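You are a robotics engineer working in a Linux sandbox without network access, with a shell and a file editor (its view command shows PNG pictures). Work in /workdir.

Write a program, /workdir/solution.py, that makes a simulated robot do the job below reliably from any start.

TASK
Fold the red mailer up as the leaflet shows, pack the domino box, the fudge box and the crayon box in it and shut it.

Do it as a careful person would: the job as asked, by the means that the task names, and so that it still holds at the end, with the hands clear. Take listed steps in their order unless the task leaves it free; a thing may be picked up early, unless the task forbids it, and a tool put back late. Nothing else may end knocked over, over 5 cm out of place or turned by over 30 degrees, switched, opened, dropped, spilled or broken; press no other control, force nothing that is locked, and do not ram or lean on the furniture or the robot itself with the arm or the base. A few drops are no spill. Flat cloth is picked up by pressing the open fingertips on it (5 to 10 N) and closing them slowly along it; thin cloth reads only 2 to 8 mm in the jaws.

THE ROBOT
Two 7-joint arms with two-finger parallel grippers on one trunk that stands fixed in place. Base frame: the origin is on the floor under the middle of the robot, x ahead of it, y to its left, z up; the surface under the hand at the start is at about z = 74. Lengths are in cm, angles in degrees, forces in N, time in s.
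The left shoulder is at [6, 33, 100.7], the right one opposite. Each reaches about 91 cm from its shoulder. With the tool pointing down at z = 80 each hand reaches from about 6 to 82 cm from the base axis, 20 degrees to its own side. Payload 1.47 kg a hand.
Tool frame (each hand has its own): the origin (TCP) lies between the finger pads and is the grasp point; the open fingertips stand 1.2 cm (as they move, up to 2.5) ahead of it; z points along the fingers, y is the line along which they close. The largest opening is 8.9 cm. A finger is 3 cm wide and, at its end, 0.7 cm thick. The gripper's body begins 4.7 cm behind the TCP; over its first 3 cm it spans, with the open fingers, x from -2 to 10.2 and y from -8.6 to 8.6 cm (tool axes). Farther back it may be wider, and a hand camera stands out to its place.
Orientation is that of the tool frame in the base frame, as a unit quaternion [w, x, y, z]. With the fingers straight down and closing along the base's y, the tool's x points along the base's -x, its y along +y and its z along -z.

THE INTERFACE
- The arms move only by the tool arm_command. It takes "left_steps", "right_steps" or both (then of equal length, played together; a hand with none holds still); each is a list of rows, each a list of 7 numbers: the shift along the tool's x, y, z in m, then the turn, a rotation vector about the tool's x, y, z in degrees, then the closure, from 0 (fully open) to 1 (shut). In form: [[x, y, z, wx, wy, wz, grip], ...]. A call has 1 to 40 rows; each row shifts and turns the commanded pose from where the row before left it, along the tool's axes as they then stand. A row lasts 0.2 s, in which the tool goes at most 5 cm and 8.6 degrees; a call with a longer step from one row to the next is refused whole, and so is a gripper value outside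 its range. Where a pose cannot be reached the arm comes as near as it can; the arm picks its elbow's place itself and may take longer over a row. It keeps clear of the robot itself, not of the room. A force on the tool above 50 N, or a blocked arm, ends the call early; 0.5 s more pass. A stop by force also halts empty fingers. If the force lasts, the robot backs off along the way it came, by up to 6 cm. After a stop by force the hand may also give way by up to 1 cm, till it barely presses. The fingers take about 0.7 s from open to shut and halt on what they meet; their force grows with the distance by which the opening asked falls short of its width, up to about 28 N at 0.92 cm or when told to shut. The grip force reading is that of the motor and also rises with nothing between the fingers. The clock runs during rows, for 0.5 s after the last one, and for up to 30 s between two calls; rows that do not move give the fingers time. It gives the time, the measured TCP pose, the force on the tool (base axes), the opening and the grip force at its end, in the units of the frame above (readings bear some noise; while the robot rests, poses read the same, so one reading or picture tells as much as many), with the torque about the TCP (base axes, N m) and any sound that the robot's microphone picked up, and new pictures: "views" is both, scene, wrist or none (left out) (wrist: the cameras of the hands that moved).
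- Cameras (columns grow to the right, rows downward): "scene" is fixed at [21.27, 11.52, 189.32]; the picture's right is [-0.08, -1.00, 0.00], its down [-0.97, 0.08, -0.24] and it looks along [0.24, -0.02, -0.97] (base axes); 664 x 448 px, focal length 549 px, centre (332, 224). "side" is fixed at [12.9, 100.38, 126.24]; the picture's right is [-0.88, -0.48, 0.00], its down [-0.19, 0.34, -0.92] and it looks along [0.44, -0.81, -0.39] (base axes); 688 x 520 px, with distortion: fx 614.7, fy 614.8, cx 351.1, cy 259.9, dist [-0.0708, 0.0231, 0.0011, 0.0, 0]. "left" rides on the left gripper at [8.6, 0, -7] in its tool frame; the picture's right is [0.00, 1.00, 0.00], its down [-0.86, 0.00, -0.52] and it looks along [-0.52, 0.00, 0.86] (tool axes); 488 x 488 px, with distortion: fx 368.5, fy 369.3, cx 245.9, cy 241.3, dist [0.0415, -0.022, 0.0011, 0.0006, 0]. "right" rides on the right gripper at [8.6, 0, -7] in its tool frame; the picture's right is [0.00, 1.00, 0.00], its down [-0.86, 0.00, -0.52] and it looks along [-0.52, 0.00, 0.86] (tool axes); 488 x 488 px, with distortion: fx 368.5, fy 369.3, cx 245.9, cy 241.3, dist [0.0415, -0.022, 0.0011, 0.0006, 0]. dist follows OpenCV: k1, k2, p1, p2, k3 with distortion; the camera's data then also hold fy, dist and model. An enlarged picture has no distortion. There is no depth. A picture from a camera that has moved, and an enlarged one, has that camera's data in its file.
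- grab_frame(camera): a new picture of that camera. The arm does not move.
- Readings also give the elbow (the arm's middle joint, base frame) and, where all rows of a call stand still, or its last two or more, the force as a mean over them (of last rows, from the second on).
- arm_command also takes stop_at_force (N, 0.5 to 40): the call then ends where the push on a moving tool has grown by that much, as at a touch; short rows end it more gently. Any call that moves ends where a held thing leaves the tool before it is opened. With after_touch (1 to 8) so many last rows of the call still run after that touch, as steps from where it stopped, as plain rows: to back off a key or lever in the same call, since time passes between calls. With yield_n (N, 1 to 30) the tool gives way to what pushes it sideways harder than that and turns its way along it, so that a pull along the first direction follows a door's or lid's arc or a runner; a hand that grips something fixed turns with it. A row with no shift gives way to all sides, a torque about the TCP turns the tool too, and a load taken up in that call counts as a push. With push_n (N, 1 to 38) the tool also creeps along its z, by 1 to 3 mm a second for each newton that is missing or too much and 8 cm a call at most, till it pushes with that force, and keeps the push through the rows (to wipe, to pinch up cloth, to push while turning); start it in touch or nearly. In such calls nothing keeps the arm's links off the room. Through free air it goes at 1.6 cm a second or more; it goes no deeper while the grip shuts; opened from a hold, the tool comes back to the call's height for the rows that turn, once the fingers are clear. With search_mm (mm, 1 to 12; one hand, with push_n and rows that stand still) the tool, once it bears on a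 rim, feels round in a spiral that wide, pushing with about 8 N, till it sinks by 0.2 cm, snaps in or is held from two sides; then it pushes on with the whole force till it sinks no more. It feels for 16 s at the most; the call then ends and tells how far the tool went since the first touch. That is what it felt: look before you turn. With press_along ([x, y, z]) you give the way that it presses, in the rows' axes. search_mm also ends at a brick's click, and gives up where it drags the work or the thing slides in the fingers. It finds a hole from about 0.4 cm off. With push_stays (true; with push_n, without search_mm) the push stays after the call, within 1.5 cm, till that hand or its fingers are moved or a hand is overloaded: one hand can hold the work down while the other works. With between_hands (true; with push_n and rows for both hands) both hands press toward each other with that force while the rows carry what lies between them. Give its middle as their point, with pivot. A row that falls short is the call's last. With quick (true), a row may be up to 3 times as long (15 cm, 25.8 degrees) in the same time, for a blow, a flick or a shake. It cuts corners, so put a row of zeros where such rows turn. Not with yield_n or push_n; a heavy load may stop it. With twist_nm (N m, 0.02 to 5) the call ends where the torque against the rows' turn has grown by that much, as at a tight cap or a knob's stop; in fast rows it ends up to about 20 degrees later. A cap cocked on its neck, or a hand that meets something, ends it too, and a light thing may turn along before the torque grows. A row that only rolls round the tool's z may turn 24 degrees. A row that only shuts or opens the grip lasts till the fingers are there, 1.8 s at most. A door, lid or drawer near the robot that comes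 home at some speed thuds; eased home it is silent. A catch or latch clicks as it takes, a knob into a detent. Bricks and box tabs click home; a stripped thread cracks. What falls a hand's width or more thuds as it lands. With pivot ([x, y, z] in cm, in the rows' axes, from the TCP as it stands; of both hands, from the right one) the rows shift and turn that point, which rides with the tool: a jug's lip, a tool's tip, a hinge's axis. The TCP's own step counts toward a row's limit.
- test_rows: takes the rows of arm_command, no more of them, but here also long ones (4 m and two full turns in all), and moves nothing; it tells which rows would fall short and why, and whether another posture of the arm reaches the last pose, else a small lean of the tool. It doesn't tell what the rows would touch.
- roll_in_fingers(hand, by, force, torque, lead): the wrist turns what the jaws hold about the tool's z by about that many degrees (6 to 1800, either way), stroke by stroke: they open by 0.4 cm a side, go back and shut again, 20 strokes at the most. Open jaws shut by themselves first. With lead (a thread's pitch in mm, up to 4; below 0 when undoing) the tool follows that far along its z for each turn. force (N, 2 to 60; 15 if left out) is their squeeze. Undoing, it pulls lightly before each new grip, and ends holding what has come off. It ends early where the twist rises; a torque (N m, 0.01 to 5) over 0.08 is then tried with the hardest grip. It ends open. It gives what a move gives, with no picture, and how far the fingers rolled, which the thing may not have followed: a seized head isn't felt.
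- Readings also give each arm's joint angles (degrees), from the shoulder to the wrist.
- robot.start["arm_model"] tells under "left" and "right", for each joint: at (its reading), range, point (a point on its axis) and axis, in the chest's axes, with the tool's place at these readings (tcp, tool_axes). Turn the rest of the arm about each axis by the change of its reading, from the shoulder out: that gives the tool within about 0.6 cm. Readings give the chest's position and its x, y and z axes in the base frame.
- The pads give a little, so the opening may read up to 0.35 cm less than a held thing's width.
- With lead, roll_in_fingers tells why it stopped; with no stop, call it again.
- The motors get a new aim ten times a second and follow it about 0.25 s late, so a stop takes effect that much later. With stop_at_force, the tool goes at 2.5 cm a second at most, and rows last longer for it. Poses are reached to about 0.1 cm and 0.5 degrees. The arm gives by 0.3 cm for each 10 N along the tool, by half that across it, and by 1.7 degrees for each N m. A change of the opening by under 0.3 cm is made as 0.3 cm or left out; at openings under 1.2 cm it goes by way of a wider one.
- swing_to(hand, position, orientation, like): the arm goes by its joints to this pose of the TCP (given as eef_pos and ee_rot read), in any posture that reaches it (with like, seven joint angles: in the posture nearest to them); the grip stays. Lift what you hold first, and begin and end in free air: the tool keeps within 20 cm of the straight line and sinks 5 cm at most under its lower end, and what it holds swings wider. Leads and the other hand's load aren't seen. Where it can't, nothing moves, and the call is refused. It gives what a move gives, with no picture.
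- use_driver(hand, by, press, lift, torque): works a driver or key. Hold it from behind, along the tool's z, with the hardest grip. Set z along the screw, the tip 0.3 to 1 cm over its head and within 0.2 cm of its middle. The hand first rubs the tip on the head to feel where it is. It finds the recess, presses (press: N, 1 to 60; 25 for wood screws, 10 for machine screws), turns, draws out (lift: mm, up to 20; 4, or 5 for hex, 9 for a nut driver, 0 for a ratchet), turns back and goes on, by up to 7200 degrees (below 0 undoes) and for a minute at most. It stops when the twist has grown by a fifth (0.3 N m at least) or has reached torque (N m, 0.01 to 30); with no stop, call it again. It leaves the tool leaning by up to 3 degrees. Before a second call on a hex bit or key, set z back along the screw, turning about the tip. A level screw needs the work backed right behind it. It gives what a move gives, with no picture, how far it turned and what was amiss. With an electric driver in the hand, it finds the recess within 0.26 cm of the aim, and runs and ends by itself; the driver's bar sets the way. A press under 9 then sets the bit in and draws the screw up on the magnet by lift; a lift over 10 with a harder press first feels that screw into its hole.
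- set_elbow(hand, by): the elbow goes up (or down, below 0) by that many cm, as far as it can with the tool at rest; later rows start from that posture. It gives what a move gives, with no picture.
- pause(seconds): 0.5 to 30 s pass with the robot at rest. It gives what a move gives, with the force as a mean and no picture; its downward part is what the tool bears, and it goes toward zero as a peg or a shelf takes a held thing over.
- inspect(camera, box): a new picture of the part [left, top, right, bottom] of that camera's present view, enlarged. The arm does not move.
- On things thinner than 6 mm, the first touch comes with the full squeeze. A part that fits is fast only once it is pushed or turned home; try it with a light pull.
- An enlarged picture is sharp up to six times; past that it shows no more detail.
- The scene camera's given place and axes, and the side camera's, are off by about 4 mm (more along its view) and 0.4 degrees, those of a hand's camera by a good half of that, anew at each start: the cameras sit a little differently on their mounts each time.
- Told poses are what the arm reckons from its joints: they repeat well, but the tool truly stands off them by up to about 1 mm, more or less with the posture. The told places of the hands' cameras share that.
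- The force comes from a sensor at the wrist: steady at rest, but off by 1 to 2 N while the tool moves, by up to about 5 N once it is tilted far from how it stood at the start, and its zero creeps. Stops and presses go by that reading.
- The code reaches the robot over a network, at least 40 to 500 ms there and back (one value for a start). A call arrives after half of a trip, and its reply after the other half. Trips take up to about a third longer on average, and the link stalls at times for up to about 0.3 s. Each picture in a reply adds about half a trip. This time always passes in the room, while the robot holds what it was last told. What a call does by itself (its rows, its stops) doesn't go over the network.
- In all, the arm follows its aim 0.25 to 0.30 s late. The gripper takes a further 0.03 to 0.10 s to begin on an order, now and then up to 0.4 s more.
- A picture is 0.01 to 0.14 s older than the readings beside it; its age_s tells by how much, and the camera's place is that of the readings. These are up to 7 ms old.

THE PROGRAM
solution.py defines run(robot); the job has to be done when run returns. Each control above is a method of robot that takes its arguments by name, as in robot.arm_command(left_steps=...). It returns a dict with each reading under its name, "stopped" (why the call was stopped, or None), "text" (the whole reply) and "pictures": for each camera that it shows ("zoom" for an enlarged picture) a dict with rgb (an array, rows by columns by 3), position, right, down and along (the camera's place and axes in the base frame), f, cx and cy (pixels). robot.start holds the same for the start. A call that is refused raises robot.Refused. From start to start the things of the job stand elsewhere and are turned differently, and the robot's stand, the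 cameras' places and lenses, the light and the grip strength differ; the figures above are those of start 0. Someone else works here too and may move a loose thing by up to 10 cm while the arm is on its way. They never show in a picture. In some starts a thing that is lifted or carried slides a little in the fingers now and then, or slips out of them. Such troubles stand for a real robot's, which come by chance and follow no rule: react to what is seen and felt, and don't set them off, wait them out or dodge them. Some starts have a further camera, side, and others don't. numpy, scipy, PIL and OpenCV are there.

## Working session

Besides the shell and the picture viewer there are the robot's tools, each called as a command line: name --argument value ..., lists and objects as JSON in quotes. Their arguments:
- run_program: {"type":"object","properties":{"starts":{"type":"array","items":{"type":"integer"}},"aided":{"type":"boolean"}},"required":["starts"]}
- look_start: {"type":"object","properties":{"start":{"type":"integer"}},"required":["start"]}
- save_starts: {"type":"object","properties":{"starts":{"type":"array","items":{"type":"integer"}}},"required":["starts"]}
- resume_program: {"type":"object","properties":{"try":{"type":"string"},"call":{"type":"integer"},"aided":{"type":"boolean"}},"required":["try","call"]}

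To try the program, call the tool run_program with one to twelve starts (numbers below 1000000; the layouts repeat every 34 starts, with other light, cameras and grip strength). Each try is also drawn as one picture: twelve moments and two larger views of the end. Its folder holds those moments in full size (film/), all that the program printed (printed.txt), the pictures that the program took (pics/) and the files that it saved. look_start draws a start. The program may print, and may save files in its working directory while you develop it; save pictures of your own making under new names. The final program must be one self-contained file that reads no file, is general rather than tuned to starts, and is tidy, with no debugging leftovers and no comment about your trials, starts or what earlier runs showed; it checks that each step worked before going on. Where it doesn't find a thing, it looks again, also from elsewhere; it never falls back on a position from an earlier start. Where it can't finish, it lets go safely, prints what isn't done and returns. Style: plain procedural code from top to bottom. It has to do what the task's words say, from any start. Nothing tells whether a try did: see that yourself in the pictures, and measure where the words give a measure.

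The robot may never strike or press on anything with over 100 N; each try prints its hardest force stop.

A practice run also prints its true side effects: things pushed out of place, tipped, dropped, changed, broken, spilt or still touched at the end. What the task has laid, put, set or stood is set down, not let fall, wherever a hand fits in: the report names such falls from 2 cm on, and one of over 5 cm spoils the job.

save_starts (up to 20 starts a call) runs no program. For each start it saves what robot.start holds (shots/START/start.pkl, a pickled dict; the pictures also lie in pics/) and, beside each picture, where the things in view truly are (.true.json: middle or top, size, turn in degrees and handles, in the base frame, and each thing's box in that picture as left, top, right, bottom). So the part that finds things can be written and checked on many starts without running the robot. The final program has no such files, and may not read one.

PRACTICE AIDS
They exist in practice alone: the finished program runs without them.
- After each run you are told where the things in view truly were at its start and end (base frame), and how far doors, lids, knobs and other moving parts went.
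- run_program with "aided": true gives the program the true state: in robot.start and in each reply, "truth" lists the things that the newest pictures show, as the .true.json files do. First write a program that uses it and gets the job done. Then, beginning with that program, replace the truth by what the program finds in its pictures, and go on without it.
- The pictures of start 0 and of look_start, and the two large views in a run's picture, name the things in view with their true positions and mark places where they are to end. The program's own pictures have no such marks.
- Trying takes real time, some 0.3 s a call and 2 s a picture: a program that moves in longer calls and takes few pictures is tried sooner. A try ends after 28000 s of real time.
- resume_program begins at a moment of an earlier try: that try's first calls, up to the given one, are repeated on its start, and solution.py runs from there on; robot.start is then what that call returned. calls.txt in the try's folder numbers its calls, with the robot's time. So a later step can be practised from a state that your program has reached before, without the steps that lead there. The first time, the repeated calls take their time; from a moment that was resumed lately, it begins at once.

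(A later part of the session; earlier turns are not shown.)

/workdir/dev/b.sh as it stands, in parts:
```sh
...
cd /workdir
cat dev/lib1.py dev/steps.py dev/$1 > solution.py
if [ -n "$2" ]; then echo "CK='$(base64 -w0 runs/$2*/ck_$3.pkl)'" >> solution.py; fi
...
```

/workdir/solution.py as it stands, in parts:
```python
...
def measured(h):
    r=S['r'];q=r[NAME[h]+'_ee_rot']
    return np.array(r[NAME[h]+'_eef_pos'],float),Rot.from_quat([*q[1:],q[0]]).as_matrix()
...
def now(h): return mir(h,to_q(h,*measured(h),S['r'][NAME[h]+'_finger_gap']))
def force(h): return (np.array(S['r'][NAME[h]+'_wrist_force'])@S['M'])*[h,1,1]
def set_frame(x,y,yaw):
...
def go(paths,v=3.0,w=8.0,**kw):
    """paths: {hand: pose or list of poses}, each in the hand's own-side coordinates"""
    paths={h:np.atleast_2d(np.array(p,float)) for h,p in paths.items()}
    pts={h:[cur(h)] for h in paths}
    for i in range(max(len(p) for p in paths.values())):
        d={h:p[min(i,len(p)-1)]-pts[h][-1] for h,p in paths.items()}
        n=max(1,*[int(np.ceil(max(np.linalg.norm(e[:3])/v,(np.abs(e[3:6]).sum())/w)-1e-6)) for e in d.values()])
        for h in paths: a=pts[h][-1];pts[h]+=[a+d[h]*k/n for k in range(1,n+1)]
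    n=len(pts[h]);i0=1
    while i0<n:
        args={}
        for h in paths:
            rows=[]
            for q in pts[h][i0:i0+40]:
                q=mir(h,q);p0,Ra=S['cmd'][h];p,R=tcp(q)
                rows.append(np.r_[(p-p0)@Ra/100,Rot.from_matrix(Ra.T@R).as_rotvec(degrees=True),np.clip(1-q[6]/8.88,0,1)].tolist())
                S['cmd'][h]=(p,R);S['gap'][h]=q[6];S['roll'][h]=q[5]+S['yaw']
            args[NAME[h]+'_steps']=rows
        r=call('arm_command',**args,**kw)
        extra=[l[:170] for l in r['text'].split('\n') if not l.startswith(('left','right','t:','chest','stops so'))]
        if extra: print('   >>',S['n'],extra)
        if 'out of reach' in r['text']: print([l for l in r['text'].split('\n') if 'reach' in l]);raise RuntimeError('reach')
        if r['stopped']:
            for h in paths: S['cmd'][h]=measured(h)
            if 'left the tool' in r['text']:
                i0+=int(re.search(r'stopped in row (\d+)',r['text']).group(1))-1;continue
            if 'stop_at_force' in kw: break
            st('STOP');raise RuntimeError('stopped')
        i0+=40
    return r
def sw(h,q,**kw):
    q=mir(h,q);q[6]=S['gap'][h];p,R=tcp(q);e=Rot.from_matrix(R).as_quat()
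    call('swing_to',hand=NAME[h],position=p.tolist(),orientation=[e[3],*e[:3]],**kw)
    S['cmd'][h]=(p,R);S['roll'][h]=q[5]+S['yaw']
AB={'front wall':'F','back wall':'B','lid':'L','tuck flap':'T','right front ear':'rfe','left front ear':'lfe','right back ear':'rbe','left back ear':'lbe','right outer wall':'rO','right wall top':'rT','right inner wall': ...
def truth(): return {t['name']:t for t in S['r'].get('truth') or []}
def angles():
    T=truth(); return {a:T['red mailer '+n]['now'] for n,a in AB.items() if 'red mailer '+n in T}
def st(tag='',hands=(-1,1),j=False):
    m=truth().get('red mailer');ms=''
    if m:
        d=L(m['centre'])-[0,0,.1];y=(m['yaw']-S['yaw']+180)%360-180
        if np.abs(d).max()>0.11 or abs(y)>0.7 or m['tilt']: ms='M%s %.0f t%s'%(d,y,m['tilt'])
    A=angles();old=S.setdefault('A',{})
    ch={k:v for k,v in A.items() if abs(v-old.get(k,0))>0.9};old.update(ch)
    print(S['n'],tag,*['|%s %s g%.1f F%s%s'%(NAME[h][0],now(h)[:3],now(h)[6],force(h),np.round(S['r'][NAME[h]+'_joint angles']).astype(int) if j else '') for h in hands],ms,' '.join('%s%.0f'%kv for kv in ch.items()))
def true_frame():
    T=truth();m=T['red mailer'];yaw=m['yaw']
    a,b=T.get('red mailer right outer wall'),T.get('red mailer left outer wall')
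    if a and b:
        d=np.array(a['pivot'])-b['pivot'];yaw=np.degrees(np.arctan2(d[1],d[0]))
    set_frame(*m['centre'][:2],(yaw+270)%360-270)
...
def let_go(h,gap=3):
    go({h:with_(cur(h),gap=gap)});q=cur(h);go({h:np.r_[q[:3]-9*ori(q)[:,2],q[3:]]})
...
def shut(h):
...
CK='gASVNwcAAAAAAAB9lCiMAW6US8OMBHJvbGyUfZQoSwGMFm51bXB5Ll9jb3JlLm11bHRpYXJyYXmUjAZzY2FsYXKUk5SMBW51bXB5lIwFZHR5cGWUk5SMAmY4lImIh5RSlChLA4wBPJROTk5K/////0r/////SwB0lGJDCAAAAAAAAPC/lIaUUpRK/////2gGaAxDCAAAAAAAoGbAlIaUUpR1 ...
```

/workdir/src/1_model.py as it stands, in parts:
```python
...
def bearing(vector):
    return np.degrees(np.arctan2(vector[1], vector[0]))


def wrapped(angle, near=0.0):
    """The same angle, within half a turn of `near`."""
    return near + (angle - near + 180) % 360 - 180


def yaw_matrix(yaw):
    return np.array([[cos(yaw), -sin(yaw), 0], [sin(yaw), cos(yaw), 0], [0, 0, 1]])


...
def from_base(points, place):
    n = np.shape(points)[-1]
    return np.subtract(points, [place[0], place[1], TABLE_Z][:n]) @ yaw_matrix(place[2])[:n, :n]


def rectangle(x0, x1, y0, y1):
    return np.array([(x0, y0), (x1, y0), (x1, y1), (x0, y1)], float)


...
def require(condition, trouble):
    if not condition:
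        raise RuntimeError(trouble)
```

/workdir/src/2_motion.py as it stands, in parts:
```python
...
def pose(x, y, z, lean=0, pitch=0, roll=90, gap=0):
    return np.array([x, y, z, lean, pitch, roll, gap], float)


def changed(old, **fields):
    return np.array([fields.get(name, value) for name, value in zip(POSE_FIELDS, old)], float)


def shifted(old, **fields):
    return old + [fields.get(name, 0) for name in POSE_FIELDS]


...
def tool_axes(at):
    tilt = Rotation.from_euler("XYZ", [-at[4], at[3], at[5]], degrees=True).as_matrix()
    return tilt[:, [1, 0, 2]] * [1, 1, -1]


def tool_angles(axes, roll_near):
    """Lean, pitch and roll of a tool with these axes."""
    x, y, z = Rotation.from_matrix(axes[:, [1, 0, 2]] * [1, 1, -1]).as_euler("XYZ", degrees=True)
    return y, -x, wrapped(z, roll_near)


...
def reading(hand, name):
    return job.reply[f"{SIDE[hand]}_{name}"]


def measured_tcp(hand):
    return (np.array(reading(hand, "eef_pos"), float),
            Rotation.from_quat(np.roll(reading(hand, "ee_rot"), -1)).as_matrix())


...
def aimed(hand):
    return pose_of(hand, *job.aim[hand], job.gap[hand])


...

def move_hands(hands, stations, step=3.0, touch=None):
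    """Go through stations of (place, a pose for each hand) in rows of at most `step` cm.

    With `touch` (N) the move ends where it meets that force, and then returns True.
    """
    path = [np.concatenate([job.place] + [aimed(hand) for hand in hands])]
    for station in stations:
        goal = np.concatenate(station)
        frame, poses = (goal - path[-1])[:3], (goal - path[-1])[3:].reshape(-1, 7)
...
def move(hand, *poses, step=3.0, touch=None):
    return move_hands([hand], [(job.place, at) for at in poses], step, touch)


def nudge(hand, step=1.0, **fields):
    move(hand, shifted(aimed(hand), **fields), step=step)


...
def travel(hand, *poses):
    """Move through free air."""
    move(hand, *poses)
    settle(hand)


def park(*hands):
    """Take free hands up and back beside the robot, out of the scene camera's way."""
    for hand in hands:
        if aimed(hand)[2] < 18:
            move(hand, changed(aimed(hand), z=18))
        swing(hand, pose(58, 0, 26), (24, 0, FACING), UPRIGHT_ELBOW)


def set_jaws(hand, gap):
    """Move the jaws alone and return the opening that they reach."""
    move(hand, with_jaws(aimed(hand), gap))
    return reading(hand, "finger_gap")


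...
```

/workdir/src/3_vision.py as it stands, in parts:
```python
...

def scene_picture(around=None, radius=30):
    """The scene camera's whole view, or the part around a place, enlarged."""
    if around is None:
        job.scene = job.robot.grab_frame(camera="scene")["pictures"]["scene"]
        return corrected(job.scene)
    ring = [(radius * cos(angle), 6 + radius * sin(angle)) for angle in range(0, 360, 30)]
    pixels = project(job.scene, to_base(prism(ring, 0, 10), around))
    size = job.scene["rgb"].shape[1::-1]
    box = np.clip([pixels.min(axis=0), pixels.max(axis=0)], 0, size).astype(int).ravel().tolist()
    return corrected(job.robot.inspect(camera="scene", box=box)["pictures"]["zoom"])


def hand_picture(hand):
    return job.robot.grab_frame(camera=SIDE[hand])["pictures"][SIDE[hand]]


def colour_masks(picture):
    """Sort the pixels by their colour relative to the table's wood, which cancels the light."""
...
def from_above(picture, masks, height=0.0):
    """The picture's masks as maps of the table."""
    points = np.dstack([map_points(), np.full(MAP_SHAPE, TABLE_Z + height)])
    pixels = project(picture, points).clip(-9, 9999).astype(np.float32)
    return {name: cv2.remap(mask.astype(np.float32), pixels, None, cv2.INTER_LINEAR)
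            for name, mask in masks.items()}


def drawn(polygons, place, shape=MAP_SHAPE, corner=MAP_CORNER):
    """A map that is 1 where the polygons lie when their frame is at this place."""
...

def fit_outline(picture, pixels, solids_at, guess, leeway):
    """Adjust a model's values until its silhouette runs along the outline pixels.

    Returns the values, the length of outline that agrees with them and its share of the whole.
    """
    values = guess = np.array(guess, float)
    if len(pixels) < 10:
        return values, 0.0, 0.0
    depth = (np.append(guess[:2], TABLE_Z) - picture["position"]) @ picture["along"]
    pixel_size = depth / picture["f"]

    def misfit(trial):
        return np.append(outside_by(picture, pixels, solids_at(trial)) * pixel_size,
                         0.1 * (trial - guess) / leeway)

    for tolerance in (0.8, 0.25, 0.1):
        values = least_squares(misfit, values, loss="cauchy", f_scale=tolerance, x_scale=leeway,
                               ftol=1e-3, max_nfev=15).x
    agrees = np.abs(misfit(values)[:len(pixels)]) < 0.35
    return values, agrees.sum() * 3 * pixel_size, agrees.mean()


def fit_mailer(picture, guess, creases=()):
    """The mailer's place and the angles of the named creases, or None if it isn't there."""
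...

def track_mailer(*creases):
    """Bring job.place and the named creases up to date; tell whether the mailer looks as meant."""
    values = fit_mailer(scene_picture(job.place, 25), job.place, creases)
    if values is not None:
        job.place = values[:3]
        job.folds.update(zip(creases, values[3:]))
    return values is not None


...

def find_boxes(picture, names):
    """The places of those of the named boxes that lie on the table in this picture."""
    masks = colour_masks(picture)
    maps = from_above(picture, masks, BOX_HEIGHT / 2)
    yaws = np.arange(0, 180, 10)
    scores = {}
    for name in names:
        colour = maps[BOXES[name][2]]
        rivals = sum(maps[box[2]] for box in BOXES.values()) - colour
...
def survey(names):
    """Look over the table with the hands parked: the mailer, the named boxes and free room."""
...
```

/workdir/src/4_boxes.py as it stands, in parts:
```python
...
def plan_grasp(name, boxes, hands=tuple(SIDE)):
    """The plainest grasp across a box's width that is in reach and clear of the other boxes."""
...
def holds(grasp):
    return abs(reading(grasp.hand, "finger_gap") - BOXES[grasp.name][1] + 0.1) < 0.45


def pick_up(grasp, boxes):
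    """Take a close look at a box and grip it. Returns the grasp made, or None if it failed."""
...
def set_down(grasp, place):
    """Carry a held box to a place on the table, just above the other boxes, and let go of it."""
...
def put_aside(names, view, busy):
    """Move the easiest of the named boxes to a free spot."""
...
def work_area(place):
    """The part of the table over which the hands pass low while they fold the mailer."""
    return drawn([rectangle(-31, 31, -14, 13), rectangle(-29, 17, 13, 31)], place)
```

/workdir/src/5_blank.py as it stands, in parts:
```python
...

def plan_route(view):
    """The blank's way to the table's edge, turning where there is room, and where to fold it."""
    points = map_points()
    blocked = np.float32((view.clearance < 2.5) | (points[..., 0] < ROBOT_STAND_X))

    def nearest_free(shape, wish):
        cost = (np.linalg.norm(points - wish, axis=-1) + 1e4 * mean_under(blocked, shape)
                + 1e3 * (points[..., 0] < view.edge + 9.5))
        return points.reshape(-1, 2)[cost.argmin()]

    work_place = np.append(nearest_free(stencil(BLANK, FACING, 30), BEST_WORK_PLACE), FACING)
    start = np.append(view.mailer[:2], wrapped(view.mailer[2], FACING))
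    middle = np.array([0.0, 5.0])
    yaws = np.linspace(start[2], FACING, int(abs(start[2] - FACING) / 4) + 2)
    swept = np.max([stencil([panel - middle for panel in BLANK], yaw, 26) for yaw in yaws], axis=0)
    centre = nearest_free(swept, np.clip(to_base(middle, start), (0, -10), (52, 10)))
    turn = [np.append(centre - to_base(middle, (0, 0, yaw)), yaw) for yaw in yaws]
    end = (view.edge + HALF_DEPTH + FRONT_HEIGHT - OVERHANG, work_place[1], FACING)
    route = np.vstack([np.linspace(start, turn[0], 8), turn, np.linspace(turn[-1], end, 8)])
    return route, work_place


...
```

```bash
cd /workdir && cat > src/6_fold.py <<'E'
# ---------------------------------------------------------------- folding
# A crease springs back by half of its largest fold, so each one is folded well past its angle.

def follow_mailer(*creases):
    require(track_mailer(*creases) or track_mailer(*creases), "the mailer isn't as it should be")


def hold_down(hand, at, depth):
    """Press the card to the table with the closed fingertips."""
    z = CARD + np.abs(tool_axes(at)[2, :2]) @ (1.45, 0.55)
    travel(hand, changed(at, z=z + 3))
    move(hand, changed(at, z=z - depth), step=0.4)


def pinch(hand, part, bear_down=0.3):
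    """Shut the jaws on a part of the mailer; bearing down steadies it on the table."""
    require(set_jaws(hand, 0) > 0.12, f"the fingers missed the {part}")
    nudge(hand, z=-bear_down)


def on_front(angle, gap=0, floor_tilt=0):
    """The jaws round the foot of the front wall; the floor may be tilted about its back edge."""
    y = HALF_DEPTH - 2 * HALF_DEPTH * cos(floor_tilt) - 2 * cos(angle)
    z = CARD / 2 + 2 * HALF_DEPTH * sin(floor_tilt) + 2 * sin(angle)
    return pose(3.5, y, z, pitch=angle - 90, gap=gap)


def raise_front():
    """Scoop the overhanging front wall up, grip it and take the blank to the work place."""
    def under_front(angle, depth=1.4):
        tilt = min(37, 90 - angle)
        y = -HALF_DEPTH - FRONT_HEIGHT * cos(angle) - CARD / 2 * sin(angle)
        z = CARD / 2 + FRONT_HEIGHT * sin(angle) - CARD / 2 * cos(angle)
        return pose(3.5, y + depth * sin(tilt) + 3 * cos(tilt),
                    z - depth * cos(tilt) + 3 * sin(tilt), pitch=-tilt, gap=6)

    travel(LEFT, shifted(under_front(0), x=10, y=-2, z=9), shifted(under_front(0), y=-1.6, z=6))
    hold_down(RIGHT, pose(3, -1, 0, lean=40, roll=0), 0.7)
    move(LEFT, shifted(under_front(0), y=-1.6, z=-0.2), shifted(under_front(0), z=-0.2), step=1)
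    move(LEFT, *map(under_front, range(5, 61, 5)), step=0.6)
    move(LEFT, under_front(60, depth=5.2), on_front(60, gap=3), on_front(60), step=0.7)
    pinch(LEFT, "front wall", bear_down=-0.15)
    nudge(RIGHT, z=2.5)
    move_hands(SIDE, [(job.work_place, *map(aimed, SIDE))], step=1)
    job.folds["front"] = 60
    follow_mailer()


def raise_back():
    """Start the back crease by tilting the floor, overfold the front wall, then the back wall."""
    def behind_lid(angle, x=3.5):
        off = 3.1 * max(0, cos(angle)) + 1.6 * sin(angle) + 0.5 * max(0, -cos(angle))
        return pose(x, HALF_DEPTH + 20 * cos(angle) + off * sin(angle),
                    CARD / 2 + 20 * sin(angle) - off * cos(angle), lean=55, roll=0)

    tilted = [on_front(60 + 0.7 * tilt, floor_tilt=tilt) for tilt in range(0, 66, 5)]
    hold_down(RIGHT, pose(4, 7, 0, lean=45, pitch=10, roll=0), 0.5)
    move(LEFT, *tilted, *tilted[:5:-1], step=0.8)
    move(RIGHT, shifted(aimed(RIGHT), z=2), pose(22, 15, 10, lean=45, pitch=10, roll=0))
    move(LEFT, *tilted[5::-1], step=1)
    move(LEFT, *map(on_front, [*range(65, 136, 5), 135, 135, *range(130, 84, -5)]))
    job.folds.update(front=85, back=22)
    follow_mailer("back")
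    require(job.folds["back"] > 13, "the back wall stays flat")

    hold_down(RIGHT, pose(15, 0, 0, lean=40, roll=0), 0.7)
    move(LEFT, on_front(80))
    let_go(LEFT, 2.5)
    travel(LEFT, pose(16, 0, 16, lean=30, roll=45), shifted(behind_lid(14, x=16), y=1, z=8))
    move(LEFT, behind_lid(14, x=10), behind_lid(14), step=2)
    move(LEFT, *map(behind_lid, range(16, 143, 2)), step=1.5)
    move(LEFT, *map(behind_lid, range(140, 47, -4)), step=1.5)
    travel(LEFT, behind_lid(48, x=18), pose(20, 0, 18, lean=45, gap=6))
    job.folds.update(front=65, back=60)
    follow_mailer("back", "front")
    require(job.folds["back"] > 45, "the back wall doesn't stay up")


def fold_ears(hand):
    """Push the front and the back ear of one side round, nearly flat against their walls."""
    front = [pose(x, y, 4, lean=30) for x, y in (
        (12.8, -7.8), (12.8, -6), (12.2, -4.2), (10.8, -2.3), (9, -1.4), (7.2, -1.8), (5.8, -2.9),
        (5.5, -3.7))]
    travel(hand, pose(18, -8, 12, lean=30), front[0])
    move(hand, *front, step=0.7)
    move(hand, *front[:3:-1], pose(12, -2, 4, lean=30), step=0.5)

    end = [(5.1, 2.9, 3), (4.8, 3.8, 3)] if job.folds["back"] > 80 else [(4.8, 3, 2.3), (4.2, 4.1, 2)]
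    back = [pose(*point, lean=65) for point in (
        (12.2, 8.7, 3.5), (12.1, 6, 3.5), (11.5, 4.2, 3.5), (10.1, 2.3, 3), (8.3, 1.6, 3),
        (6.5, 1.8, 3), *end)]
    travel(hand, pose(18, 0, 6, lean=65), pose(17, 8.7, 4, lean=65))
    move(hand, *back, step=0.7)
    move(hand, pose(5, 2.9, 2.5, lean=65), back[5], back[4], pose(13, 2, 4, lean=65), step=0.5)
    move(hand, pose(20, 0, 10, lean=55))
    job.folds.update({f"{SIDE[hand]} front ear": 88, f"{SIDE[hand]} back ear": 87})


def stand_walls():
    """Fold all four ears; the right hand keeps both walls upright by the two ears on its side."""
    hold = pose(2.2, -5.32, 5, lean=45, pitch=-2, gap=1.5)
    move(LEFT, pose(7, -6.5, 11, lean=45, gap=6), changed(hold, y=-6.5, gap=6))
    move(LEFT, hold, step=0.3)
    pinch(LEFT, "front wall")
    nudge(RIGHT, step=3, z=8)
    job.folds["front"] = 88
    follow_mailer("back")
    fold_ears(RIGHT)

    follow_mailer("back")
    back = job.folds["back"]
    both_ears = pose(8, 4.7 + 1.7 * cos(back) - 4.15 * sin(back),
                     -0.3 + 1.7 * sin(back) + 4.15 * cos(back), pitch=-30, roll=180, gap=4)
    travel(RIGHT, pose(14, -3, 14, lean=20, pitch=-15), pose(11, -3, 14, 0, -25, 180, 4),
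           shifted(both_ears, y=-3.5, z=6))
    move(RIGHT, both_ears, step=1)
    move(RIGHT, changed(both_ears, gap=2), changed(both_ears, gap=1.3))
    pinch(RIGHT, "ears", bear_down=0)
    nudge(RIGHT, step=0.2, y=-1.6, z=-1.95, pitch=16)
    nudge(RIGHT, step=0.1, y=-0.6, z=-1)
    job.folds["back"] = 80
    for _ in range(7):
        follow_mailer("back")
        if job.folds["back"] > 85.5:
            break
        nudge(RIGHT, step=0.1, y=-0.15, z=-0.25)
    require(job.folds["back"] > 82, "the back wall doesn't come upright")
    move(RIGHT, pose(*(measured(RIGHT)[:3] - (0, 0, 0.2)), *aimed(RIGHT)[3:]))
    let_go(LEFT)
    follow_mailer("back")
    fold_ears(LEFT)


def start_side_crease(holder):
    """Tip the held mailer over the far side flap's crease, so that the flap stays raised."""
    rest = aimed(holder)
    crease = np.array([-HALF_WIDTH, 0, CARD / 2])
    arc = []
    for angle in range(0, 46, 5):
        turn = Rotation.from_euler("y", -angle, degrees=True).as_matrix()
        arc.append(pose(*(crease + turn @ (rest[:3] + (0, 0, 0.3) - crease)),
                        *tool_angles(turn @ tool_axes(rest), rest[5]), rest[6]))
    move(holder, *arc)
    move(holder, *arc[::-1], rest)


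def close_side(hand):
    """Raise a side flap, roll it over the ears and push its tab home in the floor."""
    def steep(x, z, gap, y=0.3, roll=180):
        return pose(x, y, z, pitch=-14, roll=roll, gap=gap)

    def beside_flap(angle):
        roll, gap = np.interp(angle, (30, 75), (150, 180)), np.interp(angle, (30, 75), (0, 4.5))
        half = 1.5 * sin(roll) - (gap / 2 + 1.35) * cos(roll)
        return steep(HALF_WIDTH + 15 * cos(angle) + half, max(2.4, 15 * sin(angle) - 2.35), gap,
                     roll=roll)

    def inner_finger_at(x, z, gap):
        return steep(x + 0.6 + gap / 2, z, gap)

    def astride(z, gap):
        return steep(min(8, 8.9 - gap / 2), z, gap, y=0.8)

    outer = f"{SIDE[hand]} outer"
    job.folds[outer] = 18
    follow_mailer(outer)
    travel(hand, changed(beside_flap(0), x=27, z=10), changed(beside_flap(0), x=27))
    move(hand, *map(beside_flap, range(15, 91, 5)))
    move(hand, *(inner_finger_at(HALF_WIDTH - 4.8 * sin(angle) + 0.15 * cos(angle),
                                 7.8 + 4.8 * cos(angle) + 0.15 * sin(angle), 4.5 + angle / 90)
                 for angle in range(10, 91, 10)))
    move(hand, inner_finger_at(3.6, 6, 5.2), inner_finger_at(4, 4.2, 4.5), astride(2.6, 3.8),
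         step=0.5)
    clicks = job.clicks
    for _ in range(3):
        move(hand, astride(1.7, 3.8), step=0.5)
        move(hand, astride(0.5, 3.8), step=0.15)  # the palm creases the wall's top
        move(hand, astride(3.6, 3.8), astride(3.6, 1.4), step=0.4)
        set_jaws(hand, 0)
        move(hand, astride(3.6, 0.5))
        move(hand, astride(1.6, 0.5), step=0.15)
        move(hand, astride(measured(hand)[2], 0.5))
        set_jaws(hand, 3)
        if job.clicks > clicks:
            break
    let_go(hand)
    move(hand, steep(7.65, 10, 0, y=0), steep(7.65, 8.5, 0, y=0))
    move(hand, steep(7.65, 7.25, 0, y=0), step=0.15)
    move(hand, steep(7.65, 10, 0, y=0))
    require(job.clicks > clicks, f"the {SIDE[hand]} wall's tab doesn't click home")
    job.folds.update({f"{SIDE[hand]} {panel}": 90 for panel in ("outer", "top", "inner")})


def close_left_side():
    travel(LEFT, pose(28, -2, 18, lean=20, pitch=-14, roll=130))
    start_side_crease(RIGHT)
    close_side(LEFT)


def close_right_side():
    follow_mailer()
    hold = pose(8, 0.3, 3.6, pitch=-14, roll=180, gap=4)
    move(LEFT, changed(hold, z=10))
    move(LEFT, hold, step=1.5)
    pinch(LEFT, "left wall")
    let_go(RIGHT)
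    travel(RIGHT, pose(18, -2, 16, 0, -14, 180), pose(28, -2, 18, lean=20, pitch=-14, roll=130))
    start_side_crease(LEFT)
    set_jaws(LEFT, 1.8)
    nudge(LEFT, z=0.3)
    pinch(LEFT, "left wall")
    close_side(RIGHT)


def fold_wing(hand):
    """Turn a wing in with one finger, then squeeze it flat against the upright lid."""
    def finger_at(x, y, gap):
        return pose(x, y + gap / 2, 11.2, lean=65, gap=gap)

    turn = [finger_at(7.75 + 4.6 * cos(angle), HALF_DEPTH - 4.6 * sin(angle) + 0.75 * cos(angle), 5)
            for angle in range(0, 91, 15)]
    squeeze = [finger_at(7.75 + 4.6 * cos(angle), HALF_DEPTH - 4.6 * sin(angle),
                         0.9 + 4.6 * sin(angle)) for angle in range(100, 161, 15)]
    travel(hand, pose(20, -2, 14, *aimed(hand)[3:]), pose(22, 0, 14, lean=45, gap=5))
    follow_mailer()
    travel(hand, finger_at(18, 8, 5), finger_at(12.3, 8, 5))
    move(hand, *turn, *squeeze, step=0.6)
    move(hand, changed(squeeze[-1], y=5, gap=0), step=0.2)
    require(set_jaws(hand, 0) > 0.5, f"the fingers missed the {SIDE[hand]} wing")
    move(hand, *squeeze[::-1], turn[-1], step=0.4)
    move(hand, changed(turn[-1], x=18))
    job.folds[f"{SIDE[hand]} wing"] = 90


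def fold_wings():
    fold_wing(RIGHT)
    let_go(LEFT)
    travel(LEFT, changed(aimed(LEFT), x=20, z=14))
    follow_mailer()
    hold = pose(2.9, -5.2, 4.1, roll=-90, gap=4)
    travel(RIGHT, pose(16, -8, 16, gap=4), changed(hold, x=16, y=-8, z=16),
           changed(hold, y=-7, z=13), changed(hold, z=9.5))
    move(RIGHT, hold, step=1.5)
    pinch(RIGHT, "front wall")
    fold_wing(LEFT)


def crease_tuck():
    """Grip the tuck flap and bend the lid back under it, which also opens the way for packing."""
    def on_tuck(share, along=3.4, gap=0):
        lid, flap = -85 * share, 20 * share
        return pose(3, HALF_DEPTH - LID_LENGTH * sin(lid) - along * sin(flap),
                    LID_HINGE_Z + LID_LENGTH * cos(lid) + along * cos(flap), 25, -flap, 90, gap)

    travel(LEFT, pose(16, 5, 28, lean=25, gap=5), on_tuck(0, along=10, gap=5))
    move(LEFT, on_tuck(0, gap=5), step=1.5)
    pinch(LEFT, "tuck flap", bear_down=-0.2)
    move(LEFT, *map(on_tuck, np.linspace(0, 1, 18)), step=1)
    move(LEFT, *map(on_tuck, np.linspace(1, 0.6, 8)), step=1)
    let_go(LEFT, 4)
    travel(LEFT, pose(26, 5, 28, gap=4))
    let_go(RIGHT)
    travel(RIGHT, pose(24, -6, 18, roll=-90, gap=3))
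    job.folds.update(lid=-42, tuck=52)
    park(LEFT, RIGHT)
    follow_mailer("lid")
    require(job.folds["lid"] < -20, "the lid doesn't stay back")


E
cat > src/7_run.py <<'E'
# ---------------------------------------------------------------- packing and shutting

def lower_into_mailer(grasp, layer):
    """Set a held box down on what the mailer holds already. Tells whether it got there."""
    hand = grasp.hand
    above = pose(0, -0.1, 9.3, gap=job.gap[hand])
    rest = grasp.grip[2] + CARD + layer * BOX_HEIGHT
    nudge(hand, z=2.5)
    job.place = job.mailer
    move(hand, changed(above, x=26, y=-6, z=3.2), step=2)
    if holds(grasp) and track_mailer():
        move(hand, changed(above, x=19, y=-4), changed(above, y=-4), above, step=2)
        if holds(grasp):
            move(hand, changed(above, z=rest - 0.6), step=0.3, touch=5)
        if holds(grasp) and measured(hand)[2] < max(rest, 2.2) + 0.8:
            set_jaws(hand, BOXES[grasp.name][1] + 0.5)
            move(hand, changed(aimed(hand), z=12), step=1.5)
            move(hand, changed(aimed(hand), y=-5), changed(aimed(hand), x=24, y=-5))
            return True
        move(hand, above, changed(above, y=-4), changed(above, x=24, y=-4), step=2)
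    set_down(grasp, grasp.place)
    return False


def seen_inside(name):
    """Whether the box's colour shows in the mailer's opening, as when it has slipped in."""
    job.place = job.mailer
    travel(RIGHT, pose(20, -8, 24, roll=180), pose(0, -2, 24, pitch=15, roll=180))
    picture = hand_picture(RIGHT)
    park(RIGHT)
    colour = from_above(picture, colour_masks(picture), 3)[BOXES[name][2]]
    return colour[drawn([rectangle(-7, 7, -5, 5)], job.mailer) > 0].mean() > 0.08


def pack_boxes():
    """Stack the boxes in the mailer, the largest first."""
    waiting = list(BOXES)
    for _ in range(14):
        park(LEFT, RIGHT)
        view = survey(waiting)
        job.mailer, name = view.mailer, waiting[0]
        if name in view.boxes:
            grasp = plan_grasp(name, view.boxes)
            if grasp and grasp.upright:
                grasp = pick_up(grasp, view.boxes)
                packed = grasp and lower_into_mailer(grasp, len(BOXES) - len(waiting))
            else:
                put_aside([name], view, work_area(job.mailer))
                packed = False
        else:
            packed = seen_inside(name)
            require(packed, f"the {name} can't be found")
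        if packed:
            waiting.remove(name)
        if not waiting:
            return
    require(False, f"the {waiting[0]} doesn't go in")


def over_ridge(lid, tuck):
    """One fingertip on the tuck flap and the other on the lid, for these angles of the two."""
    flap = lid + tuck
    ridge = np.array([HALF_DEPTH - LID_LENGTH * sin(lid), LID_HINGE_Z + LID_LENGTH * cos(lid)])
    first = (ridge + 4 * np.array([-sin(flap), cos(flap)])
             + CARD / 2 * np.array([cos(flap), sin(flap)])
             + (np.interp(flap, (75, 105), (0.6, 0)), 0))
    on_lid = ridge + 4.7 * np.array([sin(lid), -cos(lid)]) + CARD / 2 * np.array([cos(lid), sin(lid)])
    span = on_lid - first if lid >= 40 else np.array([5, np.interp(lid, (0, 25), (1.3, 0))])
    return pose(1, *(first + span / 2 + (0, 0.3)), 15, -bearing(span), 90, np.linalg.norm(span))


def shut_lid():
    """Steady the mailer with one hand; with the other steer the tuck flap in and press the lid."""
    def pressing(lid):
        return pose(0, HALF_DEPTH - 6 * sin(lid) - 2.85, LID_HINGE_Z + 6 * cos(lid) - 0.63,
                    pitch=-15, gap=6)

    park(LEFT, RIGHT)
    job.place = survey([]).mailer
    follow_mailer("lid")
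    brace = pose(7.9, -1, 10, lean=70, roll=0)
    travel(LEFT, changed(brace, x=20, y=-3, z=14), brace)
    move(LEFT, changed(brace, z=7.4), step=0.2)
    stages = [(-50, 52), (-20, 60), (0, 72), (25, 95), (40, 116), (50, 116), (60, 116)]
    path = [over_ridge(*angles) for a, b in zip(stages, stages[1:])
            for angles in np.linspace(a, b, 5)]
    travel(RIGHT, changed(path[0], x=22, z=24), changed(path[0], x=16), path[0])
    move(RIGHT, *path, step=0.6)
    move(RIGHT, *map(pressing, (66, 75, 85, 90, 92)), step=0.3)
    nudge(RIGHT, step=0.5, z=6)
    nudge(LEFT, z=5)
    park(LEFT, RIGHT)
    job.folds.update(lid=90, tuck=90)
    travel(RIGHT, pose(16, 0, 12, lean=65, roll=90, gap=FULL_GAP))
    seen = fit_mailer(hand_picture(RIGHT), job.place, ["lid"])
    require(seen is not None and seen[3] > 83, "the lid doesn't stay shut")


STEPS = [("laying the blank ready", lay_blank_ready),
         ("raising the front wall", raise_front),
         ("raising the back wall", raise_back),
         ("folding the ears in", stand_walls),
         ("closing the left wall", close_left_side),
         ("closing the right wall", close_right_side),
         ("folding the lid's wings", fold_wings),
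         ("folding the tuck flap", crease_tuck),
         ("packing the boxes", pack_boxes),
         ("shutting the lid", shut_lid)]


def begin(robot):
    job.robot, job.reply = robot, robot.start
    job.place = np.array([*BEST_WORK_PLACE, FACING])
    job.aim = {hand: measured_tcp(hand) for hand in SIDE}
    job.gap = {hand: reading(hand, "finger_gap") for hand in SIDE}
    job.roll = {hand: 180 * hand + FACING for hand in SIDE}
    job.clicks, job.folds, job.scene_offset = 0, {}, np.zeros(3)


def withdraw():
    """Let go of whatever is held and take the hands clear."""
    for hand in SIDE:
        try:
            if aimed(hand)[2] < 25:
                let_go(hand, min(FULL_GAP, reading(hand, "finger_gap") + 1.5))
            park(hand)
        except (RuntimeError, job.robot.Refused) as trouble:
            print(f"The {SIDE[hand]} hand stays where it is: {trouble}")


def run(robot):
    begin(robot)
    for number, (_, step) in enumerate(STEPS):
        try:
            step()
        except (RuntimeError, robot.Refused) as trouble:
            print(f"Stopped: {trouble}.")
            print("Not done:", ", ".join(name for name, _ in STEPS[number:]))
            break
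    else:
        print("The mailer is folded, packed and shut.")
    withdraw()
E
cat > dev/suffix.py <<'E'


# ======== DEV
import pickle as _pk, base64 as _b64, sys as _sys, traceback as _tb
np.set_printoptions(precision=1,suppress=True,linewidth=200)
_D={'n':0,'T':{},'A':{}}
_AB={'front wall':'F','back wall':'B','lid':'L','tuck flap':'T','right front ear':'rfe','left front ear':'lfe','right back ear':'rbe','left back ear':'lbe','right outer wall':'rO','right wall top':'rT','right inner wall':'rI','left outer wall':'lO','left wall top':'lT','left inner wall':'lI','right lid wing':'rW','left lid wing':'lW'}
_LOG=open('log.txt','w',buffering=1)
def _log(*a): print(_D['n'],*a,file=_LOG)
def _where():
    return '>'.join('%s:%d'%(f.name[:12],f.lineno) for f in [f for f in _tb.extract_stack() if 'solution' in f.filename and f.name[0] not in '_<' and f.name not in('run','move','move_hands','travel','nudge','swing','follow_mailer','set_jaws','settle','track_mailer','scene_picture')][-2:])
def _true_place():
    T=_D['T'];m=T.get('red mailer')
    if not m: return None
    yaw=m['yaw'];a,b=T.get('red mailer right outer wall'),T.get('red mailer left outer wall')
    if a and b: yaw=bearing(np.subtract(a['pivot'],b['pivot']))
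    return np.array([*m['centre'][:2],yaw])
def _state():
    T=_D['T'];s='';p=_true_place()
    if p is not None:
        d=from_base(p[:2],job.place);y=wrapped(2*(p[2]-job.place[2]))/2;t=T['red mailer']['tilt']
        if (np.abs(d).max()>.15 or abs(y)>.9 or t) and np.abs(d).max()<12: s='M%s %.0f t%s '%(d,y,t)
    A={a:T['red mailer '+n]['now'] for n,a in _AB.items() if 'red mailer '+n in T}
    ch={k:v for k,v in A.items() if abs(v-_D['A'].get(k,0))>1.4};_D['A'].update(ch)
    return s+' '.join('%s%.0f'%kv for kv in ch.items())
class _Robot:
    def __init__(s,r): s._r=r;s.start=r.start;s.Refused=r.Refused
    def __getattr__(s,name):
        def _f(**kw):
            try: r=getattr(s._r,name)(**kw)
            except s.Refused as e: _log('REFUSED',name,_where(),e);raise
            _D['n']+=1
            if r.get('truth'): _D['T']={t['name']:t for t in r['truth']}
            if name in('arm_command','swing_to'):
                job.reply=r;hs=[h for h in SIDE if SIDE[h]+'_steps' in kw or kw.get('hand')==SIDE[h]]
                _D['last']=(hs,name,[l[:150] for l in r['text'].split('\n') if (not l.startswith(('left','right','t:','chest','stops so')) or 'reach' in l)])
            return r
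        return _f
def _line():
    hs,name,extra=_D['last']
    _log(_where(),'SW'*(name=='swing_to'),*['|%s%s g%.1f F%s%s'%(SIDE[h][0],measured(h)[:3],measured(h)[6],np.round(np.array(reading(h,'wrist_force'))@yaw_matrix(job.place[2])*[h,1,1]).astype(int),
        ' J%s'%np.round(reading(h,'joint angles')).astype(int) if np.abs(reading(h,'joint angles')).max()>165 else '') for h in hs],_state(),*extra)
def _wrap(name,after):
    f=globals()[name]
    def _g(*a,**k):
        r=None
        try: r=f(*a,**k);return r
        finally: after(r,*a,**k)
    globals()[name]=_g
_wrap('move_hands',lambda r,*a,**k:_line());_wrap('swing',lambda r,*a,**k:_line())
def _fo(r,picture,pixels,solids_at,guess,leeway):
    if r is None: return
    p=_true_place();e=''
    if p is not None and np.linalg.norm(p[:2]-r[0][:2])<6: e='err%s %.1f'%(from_base(r[0][:2],p).round(2).tolist(),wrapped(r[0][2]-p[2]))
    _log('  fit',r[0],'len%.0f sh%.2f'%r[1:],e)
_wrap('fit_outline',_fo)
def _fb(r,picture,names):
    if names and r is not None: _log('  boxes',*['%s%s%s'%(n[0],p,'err%s'%np.r_[p[:2]-_D['T'][n]['centre'][:2],wrapped(2*(p[2]-_D['T'][n]['yaw']))/2] if n in _D['T'] else '') for n,p in r.items()],'MISSING'*(len(r)<len(names)))
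_wrap('find_boxes',_fb)
_wrap('plan_route',lambda r,view:r and _log('  route edge %.1f'%view.edge,r[0][[0,8,-9,-1]].tolist().__class__ and r[0][[0,8,-9,-1]].ravel(),'work',r[1]))
def _req(r,c,t):
    if not c: _log('FAIL',t)
_wrap('require',_req)
def _stage(i,f):
    def _g():
        if i>=_UNTIL: _sys.exit(0)
        _log('=====',f.__name__);f()
        d={k:v for k,v in vars(job).items() if k not in('robot','reply')}
        d['scene']=dict(d['scene'],rgb=np.zeros(d['scene']['rgb'].shape[:2]+(0,)))
        _pk.dump((d,_D['n'],_D['A']),open('ck_%d.pkl'%(i+1),'wb'));_log('CK',i+1,'t',job.reply.get('t'))
    return _g
_begin=begin
def begin(robot):
    _begin(_Robot(robot))
    if _CK: d,_D['n'],_D['A']=_pk.loads(_b64.b64decode(_CK));vars(job).update(d)
    STEPS[:]=[(n,_stage(i,f)) for i,(n,f) in enumerate(STEPS)][_FROM:]
E
cat > dev/build.sh <<'E'
#!/bin/bash
# build.sh final | build.sh [UNTIL] [RUN CKNUM]
cd /workdir
cat src/[1-9]_*.py > solution.py
if [ "$1" != final ]; then
cat dev/suffix.py >> solution.py
echo "_UNTIL=${1:-99}" >> solution.py
if [ -n "$2" ]; then echo "_FROM=$3;_CK='$(base64 -w0 runs/$2*/ck_$3.pkl)'" >> solution.py; grep " CK $3 " runs/$2*/log.txt; else echo "_FROM=0;_CK=None" >> solution.py; fi
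fi
python3 -m py_compile solution.py
E
chmod +x dev/build.sh; dev/build.sh; python3 -m pyflakes solution.py 2>&1 | head
```

```text
python3.13: No module named pyflakes
```

run_program --starts '[0]' --aided true

```text
start 0: the program ran to its end; ended at 552 s after 243 calls; force stops 0; side effects: none; picture: runs/042_start0/film.png
truly, at the start (base frame, cm): red mailer middle [47.1, 9.5, 74.1], turned 149.0 degrees; domino box middle [39.5, -31.2, 74.8], turned 0.0 degrees; red mailer inside top [46.9, 9.2, 74.3], turned 149.0 degrees; fudge box middle [61.9, 34.7, 74.8], turned 137.0 degrees; crayon box middle [60.4, -17.2, 74.8], turned -141.0 degrees; red mailer right front ear middle [42.9, 22.3, 74.1], turned to -0.0 degrees (shut 90.0, open 0.0); red mailer left lid wing middle [46.5, -10.4, 74.1], turned to 0.0 degrees (shut 90.0, open 0.0); red mailer right outer wall middle [36.9, 15.8, 74.1], turned to -0.0 degrees (shut 90.0, open 0.0); red mailer right wall top middle [33.5, 17.9, 74.1], turned to 0.0 degrees (shut 90.0, open 0.0); red mailer front wall middle [51.7, 17.0, 74.1], turned to 0.0 degrees (shut 90.0, open 0.0); red mailer right inner wall middle [30.1, 19.9, 74.1], turned to 0.0 degrees (shut 90.0, open 0.0); red mailer left back ear middle [51.3, -3.2, 74.1], turned to 0.0 degrees (shut 90.0, open 0.0); red mailer right back ear middle [33.8, 7.5, 74.1], turned to 0.0 degrees (shut 90.0, open 0.0); red mailer back wall middle [42.5, 2.0, 74.1], turned to -0.0 degrees (shut 90.0, open 0.0); red mailer tuck flap middle [33.7, -12.4, 74.1], turned to -0.0 degrees (shut 90.0, open 0.0); red mailer lid middle [38.0, -5.4, 74.1], turned to -0.0 degrees (shut 90.0, open 0.0)
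truly, at the end (base frame, cm): red mailer middle [47.4, -0.8, 74.1], turned -91.0 degrees; domino box middle [50.0, -40.2, 74.8], turned 90.0 degrees; red mailer inside top [47.8, -0.8, 74.3], turned -91.0 degrees; fudge box middle [50.2, 40.0, 74.8], turned -180.0 degrees; crayon box middle [59.0, -40.2, 74.8], turned -90.0 degrees
truly, parts that move: red mailer right front ear turns from 90 (shut) to 0 (open) degrees: -0 at the start, -0.7 to 172 on the way, 89.5 at the end; red mailer left lid wing turns from 90 (shut) to 0 (open) degrees: 0 at the start, 0 to 0.1 on the way, 0.1 at the end; red mailer right outer wall turns from 90 (shut) to 0 (open) degrees: -0 at the start, -0.7 to 90.4 on the way, 89.6 at the end; red mailer right wall top turns from 90 (shut) to 0 (open) degrees: 0 at the start, 0 to 99.2 on the way, 94.2 at the end; red mailer front wall turns from 90 (shut) to 0 (open) degrees: 0 at the start, 0 to 90.3 on the way, 90.1 at the end; red mailer right inner wall turns from 90 (shut) to 0 (open) degrees: 0 at the start, 0 to 99.5 on the way, 85.3 at the end; red mailer left back ear turns from 90 (shut) to 0 (open) degrees: 0 at the start, -1.2 to 162.8 on the way, 89.5 at the end; red mailer right back ear turns from 90 (shut) to 0 (open) degrees: 0 at the start, -1.3 to 166.4 on the way, 89.5 at the end
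Stopped: the mailer isn't as it should be.
Not done: folding the lid's wings, folding the tuck flap, packing the boxes, shutting the lid
```

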